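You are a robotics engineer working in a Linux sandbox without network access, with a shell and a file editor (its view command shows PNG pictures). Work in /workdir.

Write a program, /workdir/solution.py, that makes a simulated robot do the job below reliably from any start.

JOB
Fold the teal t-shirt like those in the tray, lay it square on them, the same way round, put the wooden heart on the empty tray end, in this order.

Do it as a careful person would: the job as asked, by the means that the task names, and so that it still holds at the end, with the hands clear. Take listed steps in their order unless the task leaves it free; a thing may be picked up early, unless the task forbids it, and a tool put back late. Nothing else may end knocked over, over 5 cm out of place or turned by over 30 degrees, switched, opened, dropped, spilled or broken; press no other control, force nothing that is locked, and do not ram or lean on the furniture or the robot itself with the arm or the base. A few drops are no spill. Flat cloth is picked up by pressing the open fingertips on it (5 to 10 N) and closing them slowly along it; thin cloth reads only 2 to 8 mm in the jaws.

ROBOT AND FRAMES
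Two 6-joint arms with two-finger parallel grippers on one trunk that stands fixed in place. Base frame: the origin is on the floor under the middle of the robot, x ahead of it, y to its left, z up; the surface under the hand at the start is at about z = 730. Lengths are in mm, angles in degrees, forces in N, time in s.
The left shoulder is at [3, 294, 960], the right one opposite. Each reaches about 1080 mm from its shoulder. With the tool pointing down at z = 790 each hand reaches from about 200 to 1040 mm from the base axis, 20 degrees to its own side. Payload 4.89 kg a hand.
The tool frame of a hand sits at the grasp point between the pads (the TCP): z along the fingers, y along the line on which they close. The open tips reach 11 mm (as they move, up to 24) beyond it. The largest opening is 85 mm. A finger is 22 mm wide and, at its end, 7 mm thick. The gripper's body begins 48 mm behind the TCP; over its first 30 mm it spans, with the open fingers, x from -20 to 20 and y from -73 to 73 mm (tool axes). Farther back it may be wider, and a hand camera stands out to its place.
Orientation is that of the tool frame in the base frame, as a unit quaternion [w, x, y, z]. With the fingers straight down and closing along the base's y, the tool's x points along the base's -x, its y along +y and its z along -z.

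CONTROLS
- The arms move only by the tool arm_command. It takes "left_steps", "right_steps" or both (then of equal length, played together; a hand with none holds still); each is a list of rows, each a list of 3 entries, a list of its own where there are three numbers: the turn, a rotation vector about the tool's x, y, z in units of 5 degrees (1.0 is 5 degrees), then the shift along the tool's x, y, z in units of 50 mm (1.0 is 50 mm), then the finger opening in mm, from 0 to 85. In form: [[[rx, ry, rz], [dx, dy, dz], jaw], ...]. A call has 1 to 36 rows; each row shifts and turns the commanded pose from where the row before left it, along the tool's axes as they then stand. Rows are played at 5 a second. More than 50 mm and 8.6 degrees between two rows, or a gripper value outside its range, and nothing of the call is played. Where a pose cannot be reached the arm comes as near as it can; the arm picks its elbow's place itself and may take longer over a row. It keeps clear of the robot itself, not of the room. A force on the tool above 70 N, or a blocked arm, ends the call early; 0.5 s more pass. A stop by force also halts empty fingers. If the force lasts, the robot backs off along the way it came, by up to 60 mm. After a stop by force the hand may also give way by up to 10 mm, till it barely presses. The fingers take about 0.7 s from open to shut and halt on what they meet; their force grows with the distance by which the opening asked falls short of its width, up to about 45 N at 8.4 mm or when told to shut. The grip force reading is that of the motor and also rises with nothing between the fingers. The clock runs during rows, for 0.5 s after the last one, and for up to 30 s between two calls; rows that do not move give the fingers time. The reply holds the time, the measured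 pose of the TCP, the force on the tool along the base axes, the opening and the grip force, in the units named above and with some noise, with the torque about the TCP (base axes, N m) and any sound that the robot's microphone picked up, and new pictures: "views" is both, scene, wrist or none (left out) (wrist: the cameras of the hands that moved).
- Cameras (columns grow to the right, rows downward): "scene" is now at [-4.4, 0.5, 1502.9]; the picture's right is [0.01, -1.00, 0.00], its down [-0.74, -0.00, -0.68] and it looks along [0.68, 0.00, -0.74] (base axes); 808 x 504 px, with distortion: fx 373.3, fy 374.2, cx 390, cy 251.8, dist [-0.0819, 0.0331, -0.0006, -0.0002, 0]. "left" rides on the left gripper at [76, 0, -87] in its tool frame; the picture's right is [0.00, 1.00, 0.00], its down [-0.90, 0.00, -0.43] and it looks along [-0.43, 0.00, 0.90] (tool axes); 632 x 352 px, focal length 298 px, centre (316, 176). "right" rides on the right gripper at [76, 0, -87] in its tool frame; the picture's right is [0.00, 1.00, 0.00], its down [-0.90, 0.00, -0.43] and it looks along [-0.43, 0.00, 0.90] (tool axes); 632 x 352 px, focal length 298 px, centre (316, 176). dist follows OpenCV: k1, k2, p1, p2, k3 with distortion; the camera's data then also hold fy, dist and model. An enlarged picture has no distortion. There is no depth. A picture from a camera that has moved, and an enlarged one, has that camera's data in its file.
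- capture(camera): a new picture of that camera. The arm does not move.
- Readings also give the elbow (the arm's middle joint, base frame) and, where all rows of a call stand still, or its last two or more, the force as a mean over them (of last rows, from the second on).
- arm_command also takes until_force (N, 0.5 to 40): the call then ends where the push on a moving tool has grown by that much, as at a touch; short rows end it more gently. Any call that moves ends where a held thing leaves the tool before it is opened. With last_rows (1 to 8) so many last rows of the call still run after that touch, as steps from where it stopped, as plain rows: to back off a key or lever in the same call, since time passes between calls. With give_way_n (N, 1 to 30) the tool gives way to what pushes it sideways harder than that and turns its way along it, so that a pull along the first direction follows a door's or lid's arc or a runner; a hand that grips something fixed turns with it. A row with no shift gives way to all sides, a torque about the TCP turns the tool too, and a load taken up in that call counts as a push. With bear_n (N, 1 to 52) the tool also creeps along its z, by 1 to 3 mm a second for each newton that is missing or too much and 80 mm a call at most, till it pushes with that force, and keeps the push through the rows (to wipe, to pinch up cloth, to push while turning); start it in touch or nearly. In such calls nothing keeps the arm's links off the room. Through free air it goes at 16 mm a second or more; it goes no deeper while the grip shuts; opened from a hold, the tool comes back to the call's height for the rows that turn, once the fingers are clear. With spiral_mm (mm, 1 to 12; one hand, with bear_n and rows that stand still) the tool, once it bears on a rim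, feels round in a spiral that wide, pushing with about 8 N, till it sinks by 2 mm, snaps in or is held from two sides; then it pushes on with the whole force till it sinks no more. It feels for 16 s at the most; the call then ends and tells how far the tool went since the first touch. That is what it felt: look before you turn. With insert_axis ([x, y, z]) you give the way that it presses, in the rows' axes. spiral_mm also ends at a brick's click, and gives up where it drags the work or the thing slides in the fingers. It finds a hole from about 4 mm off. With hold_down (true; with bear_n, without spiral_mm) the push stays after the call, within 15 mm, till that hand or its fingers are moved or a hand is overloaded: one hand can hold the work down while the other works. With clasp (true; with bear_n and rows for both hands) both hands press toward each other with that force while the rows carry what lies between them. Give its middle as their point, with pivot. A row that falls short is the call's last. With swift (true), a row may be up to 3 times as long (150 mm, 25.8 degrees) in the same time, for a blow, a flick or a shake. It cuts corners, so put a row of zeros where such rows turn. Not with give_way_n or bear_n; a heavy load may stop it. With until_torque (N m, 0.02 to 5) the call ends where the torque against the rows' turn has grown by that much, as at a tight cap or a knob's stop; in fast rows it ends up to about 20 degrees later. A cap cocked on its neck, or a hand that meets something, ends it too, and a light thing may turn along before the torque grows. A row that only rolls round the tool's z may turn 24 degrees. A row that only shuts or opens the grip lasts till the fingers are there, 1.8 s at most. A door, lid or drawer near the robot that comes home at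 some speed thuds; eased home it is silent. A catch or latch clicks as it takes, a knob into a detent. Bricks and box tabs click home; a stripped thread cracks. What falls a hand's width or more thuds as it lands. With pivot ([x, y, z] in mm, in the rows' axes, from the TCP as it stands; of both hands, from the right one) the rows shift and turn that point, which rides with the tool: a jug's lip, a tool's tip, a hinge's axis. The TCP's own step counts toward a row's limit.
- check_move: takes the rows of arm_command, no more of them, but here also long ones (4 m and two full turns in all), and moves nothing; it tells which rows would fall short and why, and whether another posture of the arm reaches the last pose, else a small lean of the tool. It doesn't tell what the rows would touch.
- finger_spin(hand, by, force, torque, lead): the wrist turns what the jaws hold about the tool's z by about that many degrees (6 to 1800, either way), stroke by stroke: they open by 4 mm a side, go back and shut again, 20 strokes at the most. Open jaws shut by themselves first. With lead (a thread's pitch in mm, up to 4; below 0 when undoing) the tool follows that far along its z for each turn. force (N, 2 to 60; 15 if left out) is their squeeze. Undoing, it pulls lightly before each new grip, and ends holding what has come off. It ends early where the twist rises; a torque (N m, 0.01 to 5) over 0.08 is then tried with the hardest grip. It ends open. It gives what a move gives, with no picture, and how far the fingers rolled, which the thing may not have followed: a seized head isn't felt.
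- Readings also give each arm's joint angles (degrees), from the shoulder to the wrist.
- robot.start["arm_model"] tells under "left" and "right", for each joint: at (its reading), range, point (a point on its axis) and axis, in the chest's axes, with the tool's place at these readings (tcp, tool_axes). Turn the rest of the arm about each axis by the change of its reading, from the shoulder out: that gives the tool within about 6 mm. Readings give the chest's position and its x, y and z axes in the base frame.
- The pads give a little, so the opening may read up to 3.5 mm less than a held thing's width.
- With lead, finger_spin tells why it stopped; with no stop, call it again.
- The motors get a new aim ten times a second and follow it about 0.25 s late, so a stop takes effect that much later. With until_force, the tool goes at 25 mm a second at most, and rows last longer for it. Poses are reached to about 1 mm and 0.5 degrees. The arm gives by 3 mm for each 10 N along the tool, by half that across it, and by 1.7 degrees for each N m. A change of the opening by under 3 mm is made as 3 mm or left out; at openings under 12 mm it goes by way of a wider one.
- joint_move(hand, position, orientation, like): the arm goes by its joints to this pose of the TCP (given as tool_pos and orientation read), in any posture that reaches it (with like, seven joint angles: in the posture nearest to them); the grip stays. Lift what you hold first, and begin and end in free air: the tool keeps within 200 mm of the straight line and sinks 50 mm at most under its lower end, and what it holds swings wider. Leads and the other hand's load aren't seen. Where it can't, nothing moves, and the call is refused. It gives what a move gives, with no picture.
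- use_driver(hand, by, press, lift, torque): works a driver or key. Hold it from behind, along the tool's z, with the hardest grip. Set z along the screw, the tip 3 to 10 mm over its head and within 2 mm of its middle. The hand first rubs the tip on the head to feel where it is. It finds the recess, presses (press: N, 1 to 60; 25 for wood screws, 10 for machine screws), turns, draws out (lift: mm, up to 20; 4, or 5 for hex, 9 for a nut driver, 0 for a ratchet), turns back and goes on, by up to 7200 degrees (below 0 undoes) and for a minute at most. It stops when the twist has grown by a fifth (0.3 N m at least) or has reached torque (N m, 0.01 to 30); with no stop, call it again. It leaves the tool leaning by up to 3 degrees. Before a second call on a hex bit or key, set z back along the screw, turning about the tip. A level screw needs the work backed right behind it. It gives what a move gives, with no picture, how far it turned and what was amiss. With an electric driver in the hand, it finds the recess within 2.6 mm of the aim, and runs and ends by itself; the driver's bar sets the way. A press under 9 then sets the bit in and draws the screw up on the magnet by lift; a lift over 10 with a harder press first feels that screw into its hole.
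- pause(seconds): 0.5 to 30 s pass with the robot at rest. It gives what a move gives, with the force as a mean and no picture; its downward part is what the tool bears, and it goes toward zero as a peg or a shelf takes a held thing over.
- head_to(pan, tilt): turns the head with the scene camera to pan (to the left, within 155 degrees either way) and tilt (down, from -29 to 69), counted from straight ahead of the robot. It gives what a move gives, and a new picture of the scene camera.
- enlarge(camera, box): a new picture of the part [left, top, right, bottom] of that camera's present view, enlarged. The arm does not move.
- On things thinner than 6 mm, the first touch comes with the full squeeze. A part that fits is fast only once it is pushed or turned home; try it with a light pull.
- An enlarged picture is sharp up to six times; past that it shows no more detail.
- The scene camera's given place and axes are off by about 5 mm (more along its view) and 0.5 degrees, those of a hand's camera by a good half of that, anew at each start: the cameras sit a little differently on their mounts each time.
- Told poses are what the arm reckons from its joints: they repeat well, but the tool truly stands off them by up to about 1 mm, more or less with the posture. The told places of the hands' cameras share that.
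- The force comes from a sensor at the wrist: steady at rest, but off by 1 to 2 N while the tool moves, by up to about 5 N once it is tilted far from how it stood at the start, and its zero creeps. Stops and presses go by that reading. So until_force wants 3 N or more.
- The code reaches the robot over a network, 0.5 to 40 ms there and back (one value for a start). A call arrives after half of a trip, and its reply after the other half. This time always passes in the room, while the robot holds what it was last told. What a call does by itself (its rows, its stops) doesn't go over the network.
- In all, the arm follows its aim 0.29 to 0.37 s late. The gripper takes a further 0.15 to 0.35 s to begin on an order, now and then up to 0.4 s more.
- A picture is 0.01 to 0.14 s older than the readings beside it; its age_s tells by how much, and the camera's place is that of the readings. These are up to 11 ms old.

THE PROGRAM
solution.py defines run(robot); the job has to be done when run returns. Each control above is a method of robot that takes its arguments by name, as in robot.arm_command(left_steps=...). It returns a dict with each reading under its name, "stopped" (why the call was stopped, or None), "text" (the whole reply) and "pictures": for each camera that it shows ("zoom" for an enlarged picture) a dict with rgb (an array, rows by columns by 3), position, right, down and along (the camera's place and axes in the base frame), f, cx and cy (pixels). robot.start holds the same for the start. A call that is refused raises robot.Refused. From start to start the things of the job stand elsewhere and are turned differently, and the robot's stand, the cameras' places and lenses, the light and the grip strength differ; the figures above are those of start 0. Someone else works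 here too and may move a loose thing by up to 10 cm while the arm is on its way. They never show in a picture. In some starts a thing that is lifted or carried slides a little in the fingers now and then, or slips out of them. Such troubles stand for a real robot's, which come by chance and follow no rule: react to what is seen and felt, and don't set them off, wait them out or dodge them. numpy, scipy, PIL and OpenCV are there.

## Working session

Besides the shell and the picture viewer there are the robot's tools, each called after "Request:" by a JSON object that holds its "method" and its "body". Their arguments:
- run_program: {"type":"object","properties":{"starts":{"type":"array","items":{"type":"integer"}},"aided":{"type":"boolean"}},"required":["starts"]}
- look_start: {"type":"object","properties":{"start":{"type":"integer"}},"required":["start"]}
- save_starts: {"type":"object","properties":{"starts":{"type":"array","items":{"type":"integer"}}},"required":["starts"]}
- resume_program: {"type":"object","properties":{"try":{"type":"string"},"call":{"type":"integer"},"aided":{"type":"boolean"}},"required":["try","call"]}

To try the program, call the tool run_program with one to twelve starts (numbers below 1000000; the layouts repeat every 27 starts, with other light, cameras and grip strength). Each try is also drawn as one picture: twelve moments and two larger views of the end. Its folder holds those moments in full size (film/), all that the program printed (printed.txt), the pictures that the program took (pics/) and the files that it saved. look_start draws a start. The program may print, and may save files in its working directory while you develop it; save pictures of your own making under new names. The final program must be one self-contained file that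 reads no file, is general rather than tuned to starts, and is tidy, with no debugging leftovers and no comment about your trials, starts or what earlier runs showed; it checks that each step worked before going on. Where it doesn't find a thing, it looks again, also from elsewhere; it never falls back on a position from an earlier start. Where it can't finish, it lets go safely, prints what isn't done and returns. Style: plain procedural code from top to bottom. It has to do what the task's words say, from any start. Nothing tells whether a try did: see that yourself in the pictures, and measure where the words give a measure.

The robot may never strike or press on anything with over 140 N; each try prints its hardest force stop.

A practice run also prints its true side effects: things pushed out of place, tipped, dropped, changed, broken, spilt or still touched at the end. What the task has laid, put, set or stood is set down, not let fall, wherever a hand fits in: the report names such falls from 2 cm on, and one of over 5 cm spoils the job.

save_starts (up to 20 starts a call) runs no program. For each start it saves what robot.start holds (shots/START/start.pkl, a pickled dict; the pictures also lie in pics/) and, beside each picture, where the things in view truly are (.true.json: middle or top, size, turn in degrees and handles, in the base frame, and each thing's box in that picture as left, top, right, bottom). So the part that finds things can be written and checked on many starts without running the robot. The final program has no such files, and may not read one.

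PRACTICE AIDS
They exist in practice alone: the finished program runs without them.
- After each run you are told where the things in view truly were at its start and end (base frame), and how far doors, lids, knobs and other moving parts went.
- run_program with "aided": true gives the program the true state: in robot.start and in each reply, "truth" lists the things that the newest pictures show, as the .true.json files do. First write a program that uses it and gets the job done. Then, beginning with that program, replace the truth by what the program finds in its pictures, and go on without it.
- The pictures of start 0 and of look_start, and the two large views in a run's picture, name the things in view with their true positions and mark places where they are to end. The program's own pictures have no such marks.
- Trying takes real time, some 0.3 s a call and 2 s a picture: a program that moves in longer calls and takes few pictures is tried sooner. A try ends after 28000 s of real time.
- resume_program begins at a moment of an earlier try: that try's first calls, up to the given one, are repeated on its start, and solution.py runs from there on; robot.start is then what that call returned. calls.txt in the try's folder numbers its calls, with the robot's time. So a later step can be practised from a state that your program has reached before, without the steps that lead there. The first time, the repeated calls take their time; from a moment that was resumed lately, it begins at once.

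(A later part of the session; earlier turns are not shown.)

View /workdir/tmp/m.png

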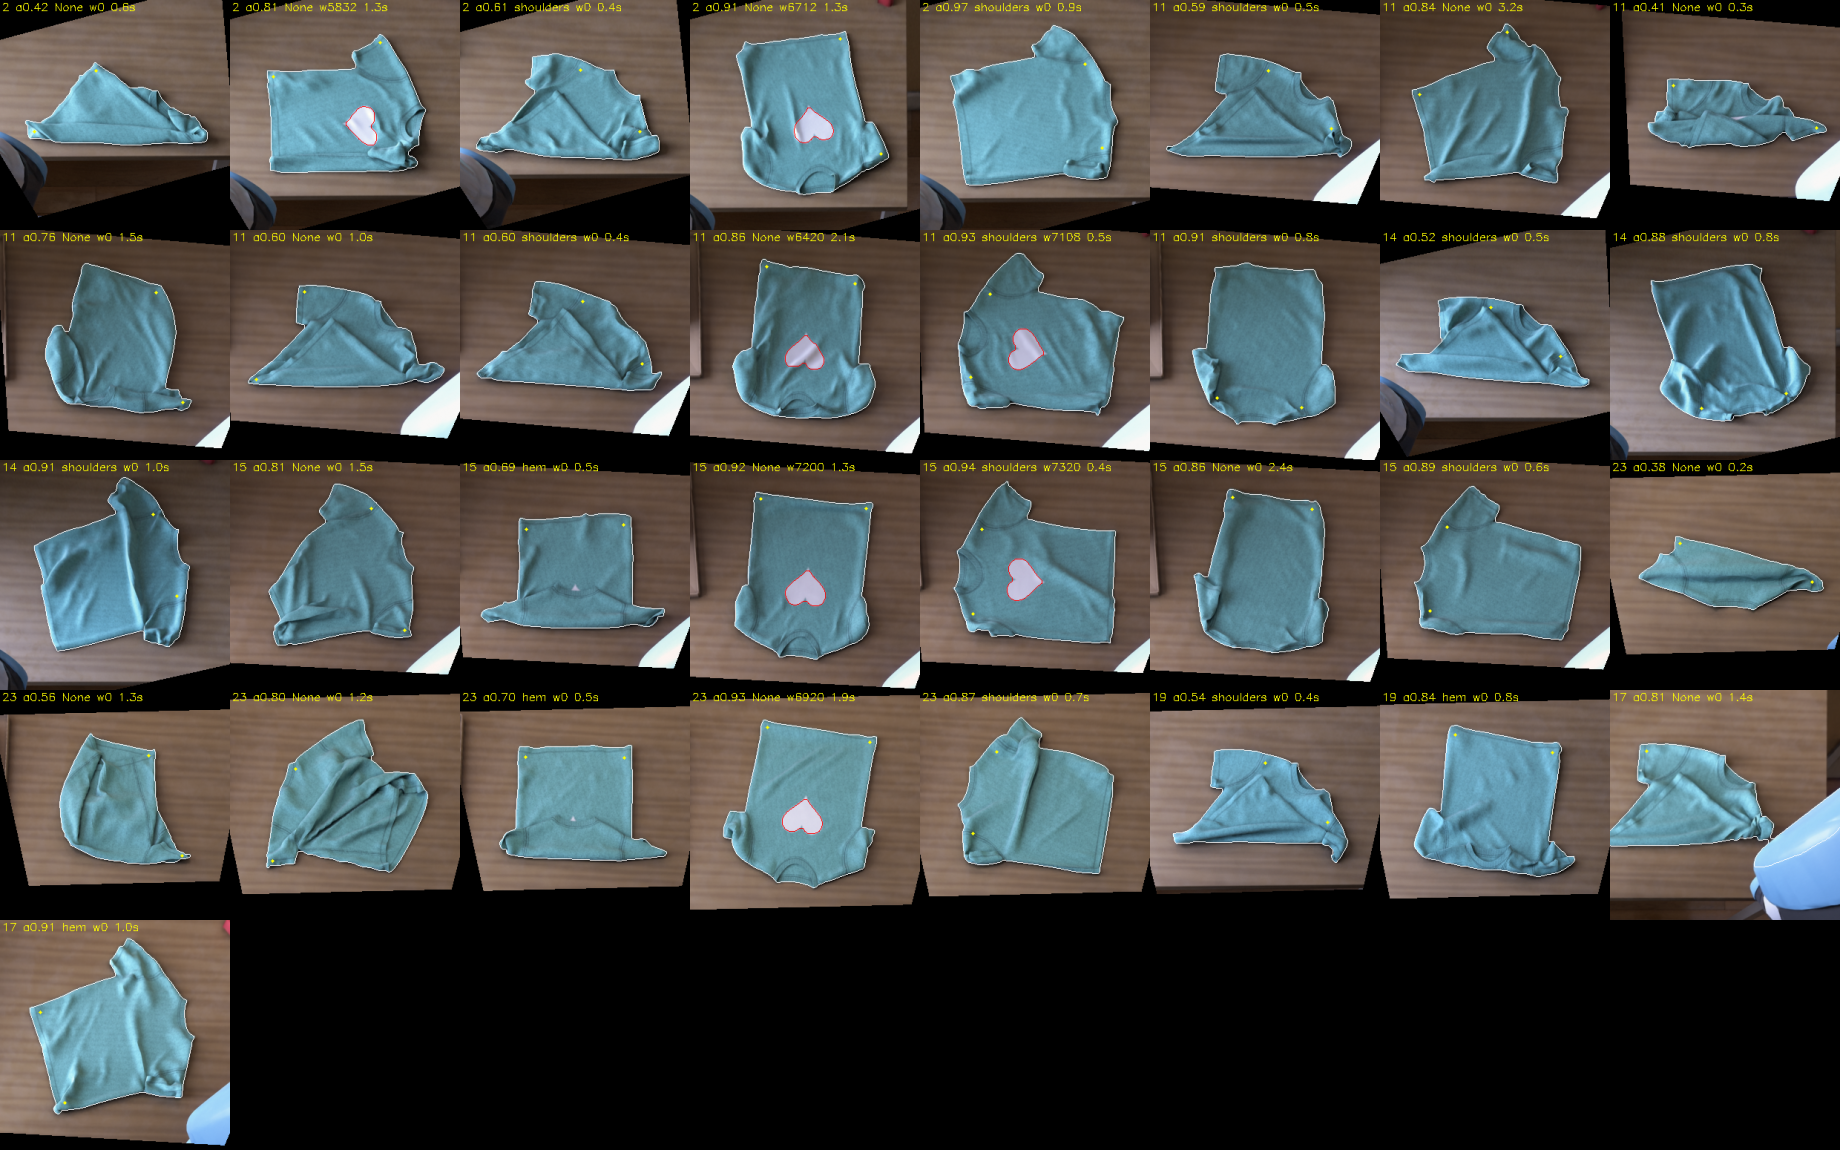

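```bash
cd /workdir; wc -l src/*.py; cat src/c_job.py
```

```text
  255 src/a_motion.py
  257 src/b_vision.py
  666 src/c_job.py
 1178 total

# ---------------------------------------------------------------- looking round

def search(robot, finder, height, name):
    """What a finder sees in the head camera's picture, with that picture; the head turns until it is found."""
    pan, tilt = reading["head pan, tilt"]
    for turn, nod in ((0, 0), (0, -8), (25, 0), (-25, 0), (0, 10), (45, 0), (-45, 0)):
        if turn or nod:
            picture = note(robot.head_to(pan=pan + turn, tilt=min(tilt + nod, 68)))["pictures"]["scene"]
        else:
            picture = robot.capture(camera="scene")["pictures"]["scene"]
        found = finder(from_above(picture, height))
        if found is not None:
            return found, picture
    raise Trouble(f"the {name} is nowhere to be seen")


def see_shirt(robot, height):
    """The teal shirt's area and print, from an enlarged picture of the head camera."""
    found, picture = search(robot, teal_in, height, "teal shirt")
    points = points_of(found[0])
    frame = [[x, y, TABLE + height] for x, y in itertools.product(*zip(points.min(0) - 50, points.max(0) + 50))]
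    corners = project(picture, frame)
    box = np.clip([corners.min(0), corners.max(0)], 0, vec(*picture["rgb"].shape[1::-1]) - 1).astype(int).ravel()
    return teal_in(from_above(robot.enlarge(camera="scene", box=box.tolist())["pictures"]["zoom"], height)) or found


def on_table(margin):
    """The map's cells that lie on the table by that margin."""
    xy = to_table(np.moveaxis(np.indices(MAP_SHAPE), 0, -1))
    return (xy > vec(bench["near"], bench["right"]) + margin).all(2)


def off_tray(points, margin):
    return (np.abs(in_pattern(bench["tray"], points)) > TRAY_SIZE[::-1] / 2 + margin).any(1)


def see_heart(robot):
    return points_of(search(robot, lambda view: heart_in(view, on_table(0)), 12, "wooden heart")[0]).mean(0)


def tray_breadth(axis):
    """How far the tray reaches along y from its middle."""
    return (TRAY_SIZE / 2) @ np.abs(axis[::-1])


def survey(robot):
    """Find the table's edges and the tray, and choose where the shirt is to lie for folding."""
    park(robot)
    note(robot.head_to(pan=reading["head pan, tilt"][0], tilt=52))
    shirt = points_of(search(robot, teal_in, 30, "teal shirt")[0][0]).mean(0)
    note(robot.head_to(pan=bearing(vec(650, shirt[1] + 350)), tilt=52))
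    pile, picture = search(robot, pile_in, PILE_HEIGHT, "pile of shirts")
    bench["near"], bench["right"] = table_edges(from_above(picture, 0), shirt, pile[0])
    middle, axis = bench["tray"] = tray_in(from_above(picture, RIM_HEIGHT), tray_under(pile))
    bench["left"] = middle[1] - tray_breadth(axis)
    y = max(min(-40, bench["left"] - 290), bench["right"] + 275)
    bench["middle"] = vec(max(bench["near"] + 35, 355) + SHIRT_LENGTH / 2, y)
    bench["collar"] = heading(189 if y > 40 else 174)
    bench["open"] = vec(max(bench["near"] + 70, 420), np.clip(0, bench["right"] + 340, bench["left"] - 340))
    note(robot.head_to(pan=bearing(vec(800, y + 60)), tilt=50))


# ---------------------------------------------------------------- handling cloth

LIFTED = 6  # the poses of a lay's track up to where the cloth hangs free


def look_closely(robot, poses, area, thickness):
    """Hover over poses on the cloth; return how far the hand cameras see it from where `area` has it."""
    travel(robot, {hand: raised(p, 130) for hand, p in poses.items()})
    offsets = {}
    for hand, p in poses.items():
        picture = robot.capture(camera=hand)["pictures"][hand]
        offsets[hand], differs = offset_seen(picture, area, p[:2], p[2] - TABLE + thickness)
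        if differs > 0.2:
            raise Trouble("the shirt is no longer where it was seen")
    return offsets


def pinch(robot, paths, area, out=(0, 0), opening=40, thickness=None):
    """Pinch cloth at the paths' first poses, corrected by the hand cameras, and return the corrections.

    At an edge that faces along `out`, the inner finger stays put and the outer one sweeps the edge up to it.
    Where no thickness is given, the hands feel for the cloth.
    """
    sweep = np.asarray(out) * (opening / 2 - 2)
    jaws.update({hand: opening for hand in paths})
    offsets = look_closely(robot, {hand: shifted(path[0], sweep) for hand, path in paths.items()}, area, thickness or 10)
    starts = {hand: raised(shifted(path[0], sweep + offsets[hand]), 0.2 * np.linalg.norm(path[0][4:]))
              for hand, path in paths.items()}
    if thickness is None:
        go(robot, {hand: [raised(p, 75)] for hand, p in starts.items()})
        go(robot, {hand: [raised(p, 5)] for hand, p in starts.items()}, step=6, until_force=6)
    else:
        go(robot, {hand: [raised(p, thickness + 30), raised(p, thickness + 2)] for hand, p in starts.items()})
    rows, steps = 4 if thickness is None or thickness < 6 else 8, {}
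    for hand, p in starts.items():
        follow = tool_axes(p).T @ vec(*-sweep, 0) / rows / 50
        steps[hand + "_steps"] = [[[0, 0, 0], (follow * (k > 1)).tolist(), opening * max(0, 1 - k / rows)] for k in range(rows + 2)]
        jaws[hand] = 0
    note(robot.arm_command(**steps, bear_n=8, views="none"))
    check_hold(paths)
    return offsets


def check_hold(hands):
    for hand in hands:
        if not holds(hand):
            raise Trouble(f"the {hand} hand has no hold of the shirt")


def carry(robot, paths, part, step=45):
    """Take held cloth along a part of the paths, and check that it is still held."""
    go(robot, {hand: path[part] for hand, path in paths.items()}, step=step)
    check_hold(paths)


def let_go(robot):
    """Lower whatever cloth is held onto the free part of the table, open the jaws and park."""
    holding = {hand: pose_of(hand) for hand in SIDE if jaws[hand] == 0 and holds(hand)}
    if holding and max(p[2] for p in holding.values()) > TABLE + 45:
        idle = [hand for hand in SIDE if hand not in holding]
        if idle:
            release(robot, idle)
        by = bench["middle"] - np.mean([p[:2] for p in holding.values()], 0)
        go(robot, {hand: [pose(p[:2] + by, height, p[3], p[4:] * share) for height, share in
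                          ((max(p[2] - TABLE, 200), 1), (40, 0.5))] for hand, p in holding.items()})
    release(robot, list(SIDE), 40)


def lay_tracks(grips, out, ends, way, hang, lead, floors=(0, 0)):
    """Tracks of two grips on an edge that faces along `out`: peel the cloth up, then lay it out along `way`.

    The cloth hangs down by `hang`, and its free end touches down `lead` before the grips' `ends`.
    The floors are the heights from which it is taken and on which it is laid.
    """
    line, final = grips[0] - grips[1], ends[0] - ends[1]
    yaw, turn, top = bearing(out) - 90, wrap(bearing(final) - bearing(line)), max(floors) + hang + 45
    halfway = (np.mean(grips, 0) - 0.55 * hang * out + np.mean(ends, 0) - lead * way) / 2
    tracks = []
    for grip, end, side in zip(grips, ends, (0.5, -0.5)):
        track = [pose(grip - back * hang * out, floors[0] + up * hang, yaw) for back, up in ((0, 0), (0.1, 0.4), (0.4, 0.85))]
        track.append(pose(grip - 0.55 * hang * out, top, yaw))
        track.append(pose(halfway + side * np.linalg.norm(line) * heading(bearing(line) + turn / 2), top, yaw + turn / 2))
        track.append(pose(end - lead * way, top, yaw + turn, 5 * way))
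        track += [pose(end - back * lead * way, floors[1] + 18 + up * (hang - 18), yaw + turn, tilt * way) for back, up, tilt in
                  ((1, 1, 10), (0.72, 0.8, 18), (0.35, 0.48, 28), (0.1, 0.2, 36), (0, 0, 38))]
        tracks.append(track)
    return tracks


def plan_lay(grips, out, middle, way, hang, lead):
    """A score and paths that lay the shirt out by two grips, the left hand's first, unless the hands would cross."""
    if abs(wrap(bearing(grips[0] - grips[1]) - 90)) > 115:
        return -np.inf, None
    half = across(way) * np.sign(across(way)[1]) * np.linalg.norm(grips[0] - grips[1]) / 2
    return plan_for_two(*lay_tracks(grips, out, [middle + half, middle - half], way, hang, lead))


def stretch_and_lay(robot, paths, most):
    """Lift the held edge, pull it taut between the hands and lay the shirt out behind it."""
    carry(robot, paths, np.s_[1:LIFTED])
    poses = {hand: pose_of(hand) for hand in SIDE}
    line = unit((poses["left"] - poses["right"])[:2])
    go(robot, {hand: [shifted(p, SIDE[hand] * line * most / 2)] for hand, p in poses.items()}, step=5, until_force=3.5)
    wider = (pose_of("left") - pose_of("right") - paths["left"][LIFTED - 1] + paths["right"][LIFTED - 1])[:2] @ line - 8
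    carry(robot, {hand: [shifted(p, SIDE[hand] * line * wider / 2) for p in path] for hand, path in paths.items()}, np.s_[LIFTED:])
    release(robot, list(SIDE), inward=20)


# ---------------------------------------------------------------- spreading the shirt out

LAST_TRY = 2400.0


def tip_of(area, way):
    """The pose for pinching the tip of the cloth that lies farthest along `way`, or its middle if it is on the tray."""
    points = points_of(area & on_table(15))
    if not len(points):
        raise Trouble("the shirt is off the table")
    free = points[off_tray(points, 65)]
    if len(free) < 200:
        return pose(points.mean(0), PILE_HEIGHT, 0)
    tip = free[(free @ way).argmax()]
    tip = free[(free @ way > tip @ way - 3) & (np.linalg.norm(free - tip, axis=1) < 30)].mean(0)
    out = unit(tip - points[np.linalg.norm(points - tip, axis=1) < 45].mean(0))
    return pose(tip - 20 * out, 0, bearing(out))


def unravel(robot, area, way, keeper):
    """Let the shirt hang from one tip after another, until two far corners are in the hands, and lay it out.

    The first tip is the one farthest along `way`; it is the corner that the hand `keeper` holds in the end.
    """
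    x, y = bench["open"] + vec(70, 0)
    grip = tip_of(area, way)
    hands = [keeper if SIDE[keeper] * grip[1] > -160 else OTHER[keeper], OTHER[keeper], keeper]
    for hand, following, hang in zip(hands, hands[1:], (420, 520)):
        places = ((-190, hang + 15), (hang - 270, 40), (hang - 210, 20))
        track = [grip, raised(grip, 150)] + [pose((x, y + SIDE[hand] * aside), up, grip[3]) for aside, up in places]
        paths = {hand: plan_for_one(hand, track)}
        pinch(robot, paths, area)
        if jaws[OTHER[hand]] == 0:
            release(robot, [OTHER[hand]], 40)
        carry(robot, paths, np.s_[1:])
        if following == hand:
            release(robot, [hand], 40)
        area, _ = see_shirt(robot, 8)
        grip = tip_of(area, vec(0, -SIDE[hand]))
    pinch(robot, {keeper: plan_for_one(keeper, [grip, pose((x, y + SIDE[keeper] * 260), 200, grip[3])])}, area)
    poses = [pose_of(hand) for hand in SIDE]
    half = np.linalg.norm((poses[0] - poses[1])[:2]) / 2 - 5
    ends = [bench["open"] + vec(0, side * half) for side in (1, -1)]
    tracks = lay_tracks([p[:2] for p in poses], vec(-1, 0), ends, vec(-1, 0), 330, 320)
    paths = {hand: [within_reach(hand, vec(*q[:3], p[3], *q[4:])) for q in track] for hand, p, track in zip(SIDE, poses, tracks)}
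    stretch_and_lay(robot, paths, 220)


def edge_near(area, place, out):
    """The point of the area's outline on the line through `place` along `out`, if there is one close by."""
    line = place + np.arange(-45, 46, 1.0)[:, None] * out
    inside = sample(area, line)
    return line[np.flatnonzero(inside)[-1]] if inside.any() and not inside[-1] else None


def shoulder_grips(area, frame):
    edges = [edge_near(area, on_shirt(frame, (side * 115, 31)), frame[1]) for side in (1, -1)]
    return None if any(edge is None for edge in edges) else [edge - BITE * frame[1] for edge in edges]


def hem_grips(area, frame):
    grips = []
    for side in (1, -1):
        seam = edge_near(area, on_shirt(frame, (side * 157, SHIRT_LENGTH - 30)), side * across(frame[1]))
        hem = None if seam is None else edge_near(area, seam - side * 20 * across(frame[1]) - 30 * frame[1], -frame[1])
        if hem is None:
            return None
        grips.append(hem + BITE * frame[1])
    return grips


def edges_to_hold(area, last):
    """The shirt's recognisable edges, the most promising first, as (name, grips, out, length below the grips)."""
    by_shoulders, shoulder_misfit = match(area, lambda u, v: v < 100, 15)
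    by_hem, hem_misfit = match(area, lambda u, v: v > 300, SHIRT_LENGTH)
    allowed = 6.7 if by_shoulders[1] @ by_hem[1] > 0.94 else 4.9
    edges = []
    if shoulder_misfit < allowed + 0.5 and covered(area, by_shoulders, (-100, 100), (40, 220)) > 0.8:
        edges.append((shoulder_misfit - 2, "shoulders", shoulder_grips(area, by_shoulders), by_shoulders[1], 380))
    if hem_misfit < allowed - 0.4 and covered(area, by_hem, (-130, 130), (200, 420)) > 0.85:
        edges.append((hem_misfit, "hem", hem_grips(area, by_hem), -by_hem[1], 410))
    return [edge[1:] for edge in sorted(edges, key=lambda edge: edge[0] + 2 * (edge[1] in last)) if edge[2] is not None]


def plan_final_lay(edge, face_up):
    """A score and paths that lay the shirt face down at the place for folding."""
    name, grips, out, hang = edge
    way = bench["collar"] * (1 if name == "shoulders" else -1)
    grips = sorted(grips, key=lambda grip: -(grip @ across(out)) * np.sign(way[0]) * (-1 if face_up else 1))
    return plan_lay(grips, out, bench["middle"] + way * (hang - SHIRT_LENGTH / 2), way, hang, hang + 45)


def plan_corner_lay(area):
    """Paths that take two neighbouring corners of the shirt and lay it out toward the robot, or None."""
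    tips = []
    for angle in (135, 100, 45, 0, -45, -100, -135):
        tip = tip_of(area, heading(angle))[:2]
        if all(np.linalg.norm(tip - other) > 30 for other in tips):
            tips.append(tip)
    middle = vec(bench["open"][0], np.clip(0, bench["right"] + 290, bench["left"] - 305))
    points, plans = points_of(area), []
    for pair in itertools.combinations(tips, 2):
        out = across(unit(pair[1] - pair[0]))
        cut_off = ((points - pair[0]) @ out > 30).mean()
        bluntness = sample(area, [tip + 55 * heading(angle) for tip in pair for angle in range(0, 360, 10)]).mean()
        if cut_off < 0.15 and np.linalg.norm(pair[1] - pair[0]) > 190:
            for grips in (pair, pair[::-1]):
                score, paths = plan_lay(grips, out, middle, vec(-1, 0), 400, 400)
                if score > 32:
                    plans.append((0.3 * score - 40 * bluntness - 60 * cut_off, paths))
    return max(plans, key=lambda plan: plan[0])[1] if plans else None


def lies_ready(area):
    """The shirt's frame if its body lies flat at the place for folding, else None."""
    frame, misfit = match(area, lambda u, v: (u < 140) | (v > 230), 15)
    patches = [((side * 130, side * 160), (80, 160)) for side in (1, -1)] + [((-45, 45), (25, 50))]
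    patches += [((side * 90, side * 138), (380, 418)) for side in (1, -1)]
    flat = misfit < 4.8 and min(covered(area, frame, *patch) for patch in patches) > 0.85
< truncated lines 296-364 >
...np.s_[1:], step=30)
    release(robot, list(SIDE))


def pinch_side(robot, frame, side):
    """Pinch a side by its sleeve and its hem, to fold it in; the hem goes in a little further."""
    area, _ = see_shirt(robot, 4)
    out = side * across(frame[1])
    uv = in_pattern(frame, points_of(area)) * vec(side, 1)
    tip = uv[uv[:, 1] < 220, 0].max()
    sleeve = np.clip(uv[(uv[:, 0] > tip - 35) & (uv[:, 1] < 220), 1].mean(), 100, 140)
    hem = uv[(uv[:, 0] > 100) & (uv[:, 0] < 135), 1].max(initial=0) - 22
    opposite = -uv[np.abs(uv[:, 1] - hem + 20) < 10, 0].min(initial=0)
    sleeve_line = np.interp(tip, (200, 230), (94, 89))
    hem_line = 82 if opposite > 120 else np.clip(165 - opposite, 72, 88)
    tracks = []
    for v, line, end_height in ((sleeve, sleeve_line, 22), (hem, hem_line, 18)):
        u = uv[np.abs(uv[:, 1] - v) < 5, 0].max(initial=0) - BITE
        if u < line + 15 or hem < 380:
            raise Trouble("a side of the shirt is out of shape")
        tracks.append(fold_track(on_shirt(frame, (side * u, v)), out, u - line, 40, end_height))
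    paths = plan_either_way(tracks)
    offsets = pinch(robot, paths, area, out, thickness=4)
    return paths, offsets, offsets


def neat_rectangle(area, along, lengths, name):
    """The rectangle of a folded shirt, after checking its size and that nothing sticks out."""
    middle, axis, length, width = rectangle(area, along)
    beyond = (np.abs(in_pattern((middle, axis), points_of(area))) - vec(width, length) / 2).max()
    if not (lengths[0] < length < lengths[1] and 152 < width < 205 and beyond < 22):
        raise Trouble(f"the {name} is not neat")
    return middle, axis, length, width


def pinch_hem(robot, collar):
    """Pinch the hem through all its layers, to bring it up to just below the collar."""
    area, _ = see_shirt(robot, 9)
    frame = neat_rectangle(area, collar, (395, 460), "shirt with its sides folded in")[:2]
    uv = in_pattern(frame, points_of(area))
    top, bottom = np.percentile(uv[:, 1], [0.3, 99])
    chest, hem = (np.percentile(uv[np.abs(uv[:, 1] - v) < 20, 0], [1, 99]) for v in (top + 70, bottom - 30))
    tracks = []
    for u in hem.mean() + vec(1, -1) * max(55, np.ptp(hem) / 2 - 24):
        v = uv[np.abs(uv[:, 0] - u) < 10, 1].max() - BITE
        track = fold_track(on_shirt(frame, (u, v)), -frame[1], (v - top - 68) / 2, 35, 30)
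        tracks.append(list(map(shifted, track, np.linspace(0, (chest - hem).mean() * across(frame[1]), len(track)))))
    paths = plan_either_way(tracks)
    over_collar = {hand: pose(path[-1][:2] + 25 * frame[1], 0, path[-1][3], path[0][4:]) for hand, path in paths.items()}
    at_collar = np.mean(list(look_closely(robot, over_collar, area, 9).values()), 0)
    return paths, pinch(robot, paths, area, opening=46, thickness=9), dict.fromkeys(SIDE, at_collar)


def fold(robot):
    """Spread the shirt out and fold it; return the direction of its collar."""
    frame = spread_out(robot)
    for side in (1, -1):
        fold_over(robot, *repeat(robot, lambda robot: pinch_side(robot, frame, side), 3))
    fold_over(robot, *repeat(robot, lambda robot: pinch_hem(robot, frame[1]), 3))
    return frame[1]


# ---------------------------------------------------------------- the tray and the pile

def view_from_left_hand(robot, place, height):
    """A map of the surroundings of a place, from the left hand's camera high above its near side."""
    jaws["left"] = 85
    hover = pose(place - vec(60, 0), 420, 0)
    while arm_shape("left", hover)[0] > LONGEST_REACH:
        hover = shifted(hover, 10 * unit(SHOULDER["left"][:2] - hover[:2]))
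    travel(robot, {"left": hover})
    return from_above(robot.capture(camera="left")["pictures"]["left"], height)


def slide_tray(robot, tray, goal):
    """Slide the tray by its rim from where it stands to the goal, both as (middle, long axis)."""
    start, end = (pose(middle - 95 * axis - TRAY_SIZE[1] / 2 * across(axis), 7, bearing(axis)) for middle, axis in (tray, goal))
    jaws["left"] = 40
    travel(robot, {"left": raised(start, 120)})
    go(robot, {"left": [raised(start, 22)]})
    try:
        if go(robot, {"left": [start]}, step=6, until_force=6)["stopped"]:
            raise Trouble("a finger came down on the tray's rim")
        set_jaws(robot, ["left"], 0)
        if not holds("left"):
            raise Trouble("the tray's rim is not in the jaws")
        if go(robot, {"left": [start + (end - start) * min(1, 15 / np.linalg.norm((end - start)[:2]))]}, step=5, until_force=15)["stopped"]:
            raise Trouble("the tray does not slide")
        go(robot, {"left": [end]}, step=16)
    finally:
        set_jaws(robot, ["left"], 30)
        go(robot, {"left": [raised(pose_of("left"), 110)]})


def move_tray(robot, guess, goal):
    """Slide the tray from about where it is guessed to stand until it is seen at the goal."""
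    for attempt in range(6):
        tray = guess = bench["tray"] = tray_in(view_from_left_hand(robot, guess[0] - vec(65, 0), RIM_HEIGHT), guess)
        bench.setdefault("tray home", tray)
        if np.linalg.norm(tray[0] - goal[0]) < 12 + 2 * attempt and abs(wrap(bearing(tray[1]) - bearing(goal[1]))) < 5 + attempt:
            return
        try:
            slide_tray(robot, tray, goal)
            guess = bench["tray"] = goal
        except Trouble as trouble:
            print("Taking the tray again:", trouble)
    raise Trouble("the tray could not be slid")


def fetch_tray(robot, area):
    """Slide the tray up to the folded shirt, where both hands reach over the pile."""
    axis = heading(-4)
    goal = vec(max(bench["near"] + 200, 530), points_of(area)[:, 1].max() + 22 + tray_breadth(axis)), axis
    pile, picture = search(robot, pile_in, PILE_HEIGHT, "pile of shirts")
    move_tray(robot, tray_in(from_above(picture, RIM_HEIGHT), tray_under(pile)), goal)


def return_tray(robot):
    if "tray home" in bench:
        move_tray(robot, bench["tray"], bench["tray home"])
        del bench["tray home"]
        park(robot, ["left"])


def lay_on_pile(robot, area, along, floor, pile):
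    """Take the folded shirt, which lies at the height `floor`, by its fold and lay it face up on the pile.

    Its ends first hang down beyond the pile, so that drawing them up onto it pulls both halves straight.
    """
    middle, axis, length, width = rectangle(area, along)
    uv = in_pattern((middle, axis), points_of(area))
    left, right = np.percentile(uv[np.abs(uv[:, 1] - length / 2 + 30) < 15, 0], [1, 99])
    half, bite = max(55, (right - left) / 2 - 27), 34
    sides = (1, -1) if axis @ pile[1] > 0 else (-1, 1)
    grips = [on_shirt((middle, axis), ((left + right) / 2 + side * half, length / 2 - bite)) for side in sides]
    ends = [on_shirt(pile[:2], (side * half, min(length, 230) / 2 - 22)) for side in (1, -1)]
    for beyond, dip in itertools.product((50, 25, 0), (0,) if floor else (7, 0)):
        tracks = lay_tracks(grips, -axis, ends, -pile[1], length - bite + 10, length - bite + beyond, (floor, PILE_HEIGHT))
        score, paths = plan_for_two(*([leaned(track[0], -dip * axis)] + track[1:] for track in tracks))
        if score > 0:
            break
    else:
        raise Trouble("the hands cannot both reach over the pile")
    offset = np.mean(list(pinch(robot, paths, area, -axis, opening=50, thickness=14).values()), 0)
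    carry(robot, {hand: [shifted(p, offset) for p in path] for hand, path in paths.items()}, np.s_[1:4], step=30)
    carry(robot, paths, np.s_[4:LIFTED], step=30)
    carry(robot, paths, np.s_[LIFTED:], step=20)
    release(robot, list(SIDE), 30)


def misfit_on(pile, area):
    """How far the folded shirt is from lying neatly on the pile, on a scale where 25 is the limit.

    The pile's shirts measure a little more than their tops show, so falling short of them counts extra.
    """
    middle, axis, length, width = rectangle(area, pile[1])
    corners, size, pile_size = np.array(list(itertools.product((0.5, -0.5), repeat=2))), vec(width, length), vec(pile[3], pile[2])
    apart = in_pattern(pile[:2], on_shirt((middle, axis), corners * size)) - corners * pile_size
    sticking_out = (np.abs(in_pattern((middle, axis), points_of(area))) - size / 2).max(0)
    return max(np.abs(apart).max(), *(size - pile_size), *(pile_size + 12 - size), *(sticking_out * (1.7, 1.2)))


def see_on_pile(robot):
    """The teal shirt's area on the pile, after checking that it lies face up."""
    found = teal_in(view_from_left_hand(robot, bench["tray"][0], PILE_HEIGHT + 20), False)
    park(robot, ["left"])
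    if found is None or found[1].sum() * CELL ** 2 < 3000:
        raise Trouble("the shirt does not lie face up on the pile")
    return found[0]


def pick_up_folded(robot, collar, pile):
    area, _ = see_shirt(robot, 15)
    lay_on_pile(robot, area, neat_rectangle(area, collar, (195, 255), "folded shirt")[1], 0, pile)


def stack(robot, collar):
    """Fetch the tray and lay the folded shirt on the pile; laying it a second time squares it and widens it."""
    area, _ = see_shirt(robot, 15)
    neat_rectangle(area, collar, (195, 255), "folded shirt")
    fetch_tray(robot, area)
    pile = pile_in(view_from_left_hand(robot, bench["tray"][0], PILE_HEIGHT))
    if pile is None:
        raise Trouble("the pile is not seen on the tray")
    park(robot, ["left"])
    repeat(robot, lambda robot: pick_up_folded(robot, collar, pile), 3)
    area = see_on_pile(robot)
    if 21 < misfit_on(pile, area) < 70 and rectangle(area, pile[1])[3] < pile[3] + 15:
        lay_on_pile(robot, area, pile[1], PILE_HEIGHT, pile)
        area = see_on_pile(robot)
    if misfit_on(pile, area) > 22:
        raise Trouble("the shirt does not lie neatly on the pile")


# ---------------------------------------------------------------- the wooden heart

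def hover_over_heart(robot, hand, place):
    """Bring the hand over the heart, and return the heart's points as that hand's camera sees them."""
    jaws[hand] = 66
    for _ in range(5):
        travel(robot, {hand: pose(place, 170, bearing(place - SHOULDER[hand][:2]))})
        heart = heart_in(from_above(robot.capture(camera=hand)["pictures"][hand], 14), on_table(-20))
        if heart is None:
            park(robot, [hand])
            place = see_heart(robot)
        elif np.linalg.norm(points_of(heart).mean(0) - place) > 40:
            place = points_of(heart).mean(0)
        else:
            return points_of(heart)
    raise Trouble("the heart is not where it was seen")


def grip_on_heart(points, azimuth):
    """The place and yaw for taking the heart across its narrow way, with the fingers clear of the rim and the pile."""
    def cost(yaw):
        fingers = points.mean(0) + np.array([s * u * heading(yaw + 90) + v * heading(yaw)
                                             for s, u, v in itertools.product((1, -1), (30, 37, 44), (-12, 0, 12))])
        uv = in_pattern(bench["tray"], fingers)
        outside = (np.abs(uv) - TRAY_SIZE[::-1] / 2).max(1)
        blocked = (np.abs(outside) < 8) | ((outside < 0) & (uv[:, 1] < 90))
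        return np.ptp(points @ heading(yaw + 90)) + 5 * blocked.sum() + 0.2 * max(0, abs(yaw - azimuth) - 45)

    yaw = min(azimuth + np.arange(-90, 91, 3), key=cost)
    spread = (points - points.mean(0)) @ heading(yaw + 90)
    return points.mean(0) + heading(yaw + 90) * (spread.max() + spread.min()) / 2, yaw


def move_heart(robot, place, goal, floor, axis=None):
    """Pick the heart up, carry it low and set it down at the goal; `axis` is that of a tray to be entered."""
    hand = min(SIDE, key=lambda hand: max(np.linalg.norm(xy - SHOULDER[hand][:2]) for xy in (place, goal)))
    points = hover_over_heart(robot, hand, place)
    place, yaw = grip_on_heart(points, bearing(points.mean(0) - SHOULDER[hand][:2]))
    final, via = bearing(goal - SHOULDER[hand][:2]), []
    if axis is not None:
        final = bearing(axis) + np.clip(final - bearing(axis), -30, 30)
        aside = (place - goal) @ across(axis)
        via = [goal + np.clip(aside, -230, 230) * across(axis)]
    path = []
    for xy, up, angle in [(place, 1, yaw), (place, 26, yaw), *[(xy, 26, final) for xy in via + [goal]], (goal, floor - 6, final)]:
        path.append(pose(xy, up, angle))
    lean = max(np.linalg.norm(within_reach(hand, p, True)[4:]) for p in path)
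    path = [raised(leaned(p, -lean * heading(p[3])), 0.2 * lean) for p in path]
    go(robot, {hand: [raised(path[0], 75)]})
    try:
        if go(robot, {hand: path[:1]}, step=6, until_force=6)["stopped"]:
            raise Trouble("a finger came down on something beside the heart")
        width = set_jaws(robot, [hand], 0)[hand + "_gripper_width"]
        if not 25 < width < 55:
            raise Trouble("the heart is not in the jaws")
        go(robot, {hand: path[1:-1]}, step=25)
        if abs(reading[hand + "_gripper_width"] - width) > 12:
            raise Trouble("the heart has slipped out")
        go(robot, {hand: path[-1:]}, step=4, until_force=4)
        if reading[hand + "_gripper_width"] < 20:
            raise Trouble("the heart has slipped out")
    finally:
        set_jaws(robot, [hand], min(85, max(58, reading[hand + "_gripper_width"])))
        go(robot, {hand: [raised(pose_of(hand), 110)]})
        park(robot, [hand])


def clear_heart_away(robot):
    """Set the heart aside if it lies where the shirt is to be spread."""
    place = see_heart(robot)
    aside = vec(max(bench["middle"][0] + 290, 900), bench["right"] + 60)
    if place[0] < aside[0] + 60 and place[1] > bench["middle"][1] - 330 and np.linalg.norm(place - aside) > 50:
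        move_heart(robot, place, aside, 0)


def heart_on_tray(robot):
    return (np.abs(in_pattern(bench["tray"], see_heart(robot)) - vec(0, EMPTY_END)) < (70, 35)).all()


def place_heart(robot):
    move_heart(robot, see_heart(robot), on_shirt(bench["tray"], (0, EMPTY_END)), 4, bench["tray"][1])
    if not heart_on_tray(robot):
        raise Trouble("the heart is not on the tray's empty end")


# ---------------------------------------------------------------- the job

def fold_and_stack(robot):
    return_tray(robot)
    stack(robot, fold(robot))


def run(robot):
    bench.clear()
    note(robot.start)
    jaws.update(left=85, right=85)
    to_do = ["fold the shirt and lay it on the pile", "put the heart on the tray's empty end"]
    try:
        repeat(robot, survey, 2)
        repeat(robot, clear_heart_away, 5)
        repeat(robot, fold_and_stack, 5)
        to_do.pop(0)
        repeat(robot, place_heart, 7)
        repeat(robot, return_tray, 2)
        if not heart_on_tray(robot):
            repeat(robot, place_heart, 5)
        print("Done.")
    except (Trouble, robot.Refused) as trouble:
        print(f"Stopped: {trouble}. Not done: {'; '.join(to_do)}.")
        for step in (let_go, return_tray):
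            try:
                step(robot)
            except (Trouble, robot.Refused) as trouble:
                print("While clearing up:", trouble)
```

```bash
cd /workdir; cat src/a_motion.py
```

```text
"""Fold the teal t-shirt, lay it on the pile in the tray, put the wooden heart on the tray's empty end.

A hand's pose is [x, y, z, yaw, lean x, lean y]: the place of the closed fingertips, the turn about the
tool's axis (0: the jaws close along the base's y) and how far the wrist leans along x and y, in degrees.
"""
import itertools

import cv2
import numpy as np
from scipy.spatial import cKDTree
from scipy.spatial.transform import Rotation

TABLE = 730.0
FINGER = 24.0
SIDE = {"left": 1, "right": -1}
OTHER = {"left": "right", "right": "left"}
SHOULDER = {"left": np.array([60.0, 420.0, 960.0]), "right": np.array([60.0, -420.0, 960.0])}
SHORTEST_REACH, LONGEST_REACH = 230.0, 795.0

reading = {}
jaws = {}
bench = {}


class Trouble(Exception):
    """A step did not work out."""


# ---------------------------------------------------------------- geometry

def vec(*values):
    return np.array(values, float)


def unit(v):
    return v / max(np.linalg.norm(v), 1e-9)


def heading(degrees):
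    return vec(np.cos(np.radians(degrees)), np.sin(np.radians(degrees)))


def bearing(v):
    return np.degrees(np.arctan2(v[1], v[0]))


def across(v):
    return vec(-v[1], v[0])


def wrap(degrees, period=360):
    return (degrees + period / 2) % period - period / 2


def pose(xy, height, yaw, lean=(0, 0)):
    return vec(xy[0], xy[1], TABLE + height, yaw, lean[0], lean[1])


def raised(p, by):
    return p + vec(0, 0, by, 0, 0, 0)


def shifted(p, by):
    return p + vec(by[0], by[1], 0, 0, 0, 0)


def leaned(p, by):
    return p + vec(0, 0, 0, 0, by[0], by[1])


def tool_axes(p):
    c, s = heading(p[3])
    upright = np.array([[-c, -s, 0], [-s, c, 0], [0, 0, -1]])
    return Rotation.from_rotvec([-p[5], p[4], 0], degrees=True).as_matrix() @ upright


def grasp_point(p):
    return p[:3] - FINGER * tool_axes(p)[:, 2]


# ---------------------------------------------------------------- the arms

def arm_shape(hand, p):
    """The arm at a pose: how far it is stretched, its azimuth, and balls (centres, radii) that fill it."""
    x, y, z = tool_axes(p).T
    tcp, base = grasp_point(p), SHOULDER[hand]
    wrist = tcp - 242 * z
    span = wrist - base
    azimuth = bearing(span) + SIDE[hand] * np.degrees(np.arcsin(min(1, 134 / np.hypot(*span[:2]))))
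    out = vec(*heading(azimuth), 0)
    normal = vec(-out[1], out[0], 0)
    inward, link = -SIDE[hand] * normal, unit(np.cross(z, normal))
    joint = wrist - 100 * link - 134 * inward
    stretch = np.linalg.norm(joint - base)
    rise = np.arctan2(joint[2] - base[2], (joint - base) @ out)
    rise += np.arccos(np.clip((425 ** 2 + stretch ** 2 - 392 ** 2) / (850 * stretch), -1, 1))
    elbow = base + 425 * (out * np.cos(rise) + vec(0, 0, np.sin(rise)))
    parts = [(base + 138 * inward, elbow + 138 * inward, 60), (elbow + 150 * inward, elbow, 62), (elbow, joint, 48),
             (joint - 20 * inward, joint + 134 * inward, 48), (wrist - 125 * link, wrist, 48),
             (wrist - 30 * z, tcp - 95 * z, 48), (tcp - 65 * z - 45 * y, tcp - 65 * z + 45 * y, 24),
             (tcp - 105 * z - 50 * x, tcp - 90 * z + 80 * x, 24), (tcp - 50 * z, tcp + 12 * z, 18)]
    centres = np.vstack([np.linspace(a, b, 7) for a, b, _ in parts])
    return stretch, azimuth, centres, np.repeat([radius for _, _, radius in parts], 7)


def within_reach(hand, p, upright_pads=False):
    """The same pose, with the wrist leaning as far as the arm's reach demands."""
    home = unit(SHOULDER[hand][:2] - p[:2])
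    if upright_pads:
        home = heading(p[3]) * np.sign(heading(p[3]) @ home)
    most = 30 if upright_pads else min(70, 42 + (p[2] - TABLE) / 8)
    for _ in range(35):
        stretch = arm_shape(hand, p)[0]
        better = leaned(p, 2 * home * ((stretch > LONGEST_REACH) * 1.0 - (stretch < SHORTEST_REACH)))
        if np.array_equal(better, p) or np.linalg.norm(better[4:]) > max(most, np.linalg.norm(p[4:])):
            break
        p = better
    return p


def reaches(hand, path):
    return max(arm_shape(hand, p)[0] for p in path) < LONGEST_REACH + 10


def arm_gap(left, right):
    _, _, a, a_radii = arm_shape("left", left)
    _, _, b, b_radii = arm_shape("right", right)
    return (np.linalg.norm(a[:, None] - b[None], axis=2) - a_radii[:, None] - b_radii[None]).min()


def half_turns(hand, path):
    """The path with those half turns of the hand that suit the last joint best, each with its cost."""
    twists = np.array([p[3] - arm_shape(hand, p)[1] for p in path])
    options = [(np.abs(twists + by).max(), by) for by in (-360, -180, 0, 180, 360)]
    return [(0.05 * twist + 10 * max(0, twist - 155), [p + vec(0, 0, 0, by, 0, 0) for p in path])
            for twist, by in sorted(options)[:2]]


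def plan_for_one(hand, track):
    """A hand's path along a track that begins with a pinch."""
    return half_turns(hand, [within_reach(hand, p, k == 0) for k, p in enumerate(track)])[0][1]


def plan_for_two(left, right):
    """Both hands' paths along tracks that begin with a pinch, and a score; above 0 the arms can do it."""
    best = -np.inf, None
    for spread in (0, 13, 19):
        options = []
        for hand, track, beside in (("left", left, right), ("right", right, left)):
            away = [heading(p[3]) * np.sign(heading(p[3]) @ (p - q)[:2]) for p, q in zip(track, beside)]
            path = [within_reach(hand, leaned(p, (spread if k else min(spread, 13)) * away[k]), k == 0) for k, p in enumerate(track)]
            cost = 0.3 * np.linalg.norm(path[0][4:]) + 500 * (not reaches(hand, path))
            options.append([(cost + extra, turned) for extra, turned in half_turns(hand, path)])
        for (cost_a, a), (cost_b, b) in itertools.product(*options):
            score = min(45, *map(arm_gap, a, b)) + 20 - cost_a - cost_b
            if score > best[0]:
                best = score, {"left": a, "right": b}
    return best


def note(reply):
    reading.update(reply)
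    return reply


def pose_of(hand):
    w, x, y, z = reading[hand + "_orientation"]
    axes = Rotation.from_quat([x, y, z, w]).as_matrix()
    lean = -unit(axes[:2, 2]) * np.degrees(np.arccos(np.clip(-axes[2, 2], -1, 1)))
    upright = Rotation.from_rotvec([lean[1], -lean[0], 0], degrees=True).as_matrix() @ axes
    p = vec(*(reading[hand + "_tool_pos"] + FINGER * axes[:, 2]), bearing(upright[:2, 1]) - 90, *lean)
    azimuth = arm_shape(hand, p)[1]
    p[3] = azimuth + wrap(p[3] - azimuth)
    return p


def row(before, after, jaw):
    axes = tool_axes(before)
    turn = Rotation.from_matrix(axes.T @ tool_axes(after)).as_rotvec(degrees=True)
    shift = axes.T @ (grasp_point(after) - grasp_point(before))
    return [(turn / 5).tolist(), (shift / 50).tolist(), float(jaw)]


def go(robot, paths, step=45, swift=False, views="none", **options):
    """Move the hands together through their lists of poses, and check that they arrive."""
    step, turn = (110, 18) if swift else (step, 7.5)
    paths = {hand: [pose_of(hand)] + [within_reach(hand, p) for p in path] for hand, path in paths.items()}
    rows = {hand: [] for hand in paths}
    for legs in zip(*[zip(path, path[1:]) for path in paths.values()]):
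        count = max(max(np.linalg.norm((b - a)[:3]) / step, np.linalg.norm((b - a)[3:]) / turn) for a, b in legs)
        for hand, (a, b) in zip(paths, legs):
            poses = np.linspace(a, b, int(count) + 2)
            rows[hand] += [row(p, q, jaws[hand]) for p, q in zip(poses, poses[1:])]
    total = len(next(iter(rows.values())))
    for first in range(0, total, 36):
        steps = {hand + "_steps": rows[hand][first:first + 36] for hand in paths}
        reply = note(robot.arm_command(**steps, swift=swift, views=views if first + 36 >= total else "none", **options))
        if reply["stopped"] and "until_force" in options:
            return reply
        if reply["stopped"]:
            raise Trouble("a move was stopped: " + str(reply["stopped"]))
    for hand, path in paths.items():
        if np.linalg.norm(pose_of(hand)[:3] - path[-1][:3]) > 20:
            raise Trouble(f"the {hand} hand did not get where it was sent")
    return reply


def set_jaws(robot, hands, opening):
    jaws.update({hand: opening for hand in hands})
    return note(robot.arm_command(**{hand + "_steps": [[[0, 0, 0], [0, 0, 0], opening]] for hand in hands}, views="none"))


def holds(hand):
    return reading[hand + "_gripper_width"] > 1.0


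def travel(robot, goals):
    """Take hands through free air to their goals, one after the other if they would come close on the way."""
    def gap(order):
        here, least = {hand: pose_of(hand) for hand in SIDE}, 30
        for hands in order:
            there = {**here, **{hand: goals[hand] for hand in hands}}
            least = min(least, *map(arm_gap, *(np.linspace(here[hand], there[hand], 9)[1:-1] for hand in SIDE)))
            here = there
        return least

    for hands in max([[list(goals)]] + [[[hand] for hand in order] for order in itertools.permutations(goals)], key=gap):
        go(robot, {hand: [goals[hand]] for hand in hands}, swift=True)


def park(robot, hands=("left", "right")):
    """Lift the hands and take them out of the head camera's view of the table."""
    aside = {"left": max(500, bench.get("right", -500) + 850), "right": -500}
    goals = {hand: pose((330, aside[hand]), 320, 0) for hand in hands}
    low = {hand: pose_of(hand) for hand in hands if pose_of(hand)[2] < TABLE + 100}
    try:
        if low:
            go(robot, {hand: [raised(p, TABLE + 130 - p[2])] for hand, p in low.items()}, swift=True)
        travel(robot, goals)
    except Trouble:
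        for hand in sorted(hands, key=lambda hand: -SIDE[hand] * pose_of(hand)[1]):
            note(robot.joint_move(hand=hand, position=grasp_point(goals[hand]).tolist(), orientation=[0, 0, 1, 0],
                                  like=list(robot.start[hand + "_joint angles"])))


def release(robot, hands, opening=26, inward=0):
    """Open the jaws, draw the fingers off along their length and toward each other, and park the hands."""
    set_jaws(robot, hands, opening)
    poses = {hand: pose_of(hand) for hand in hands}
    between = np.mean([p[:2] for p in poses.values()], 0)
    clear = {hand: shifted(p, inward * unit(between - p[:2])) - vec(*(55 * tool_axes(p)[:, 2]), 0, 0, 0) for hand, p in poses.items()}
    try:
        go(robot, {hand: [p] for hand, p in clear.items()})
    finally:
        park(robot, hands)
```

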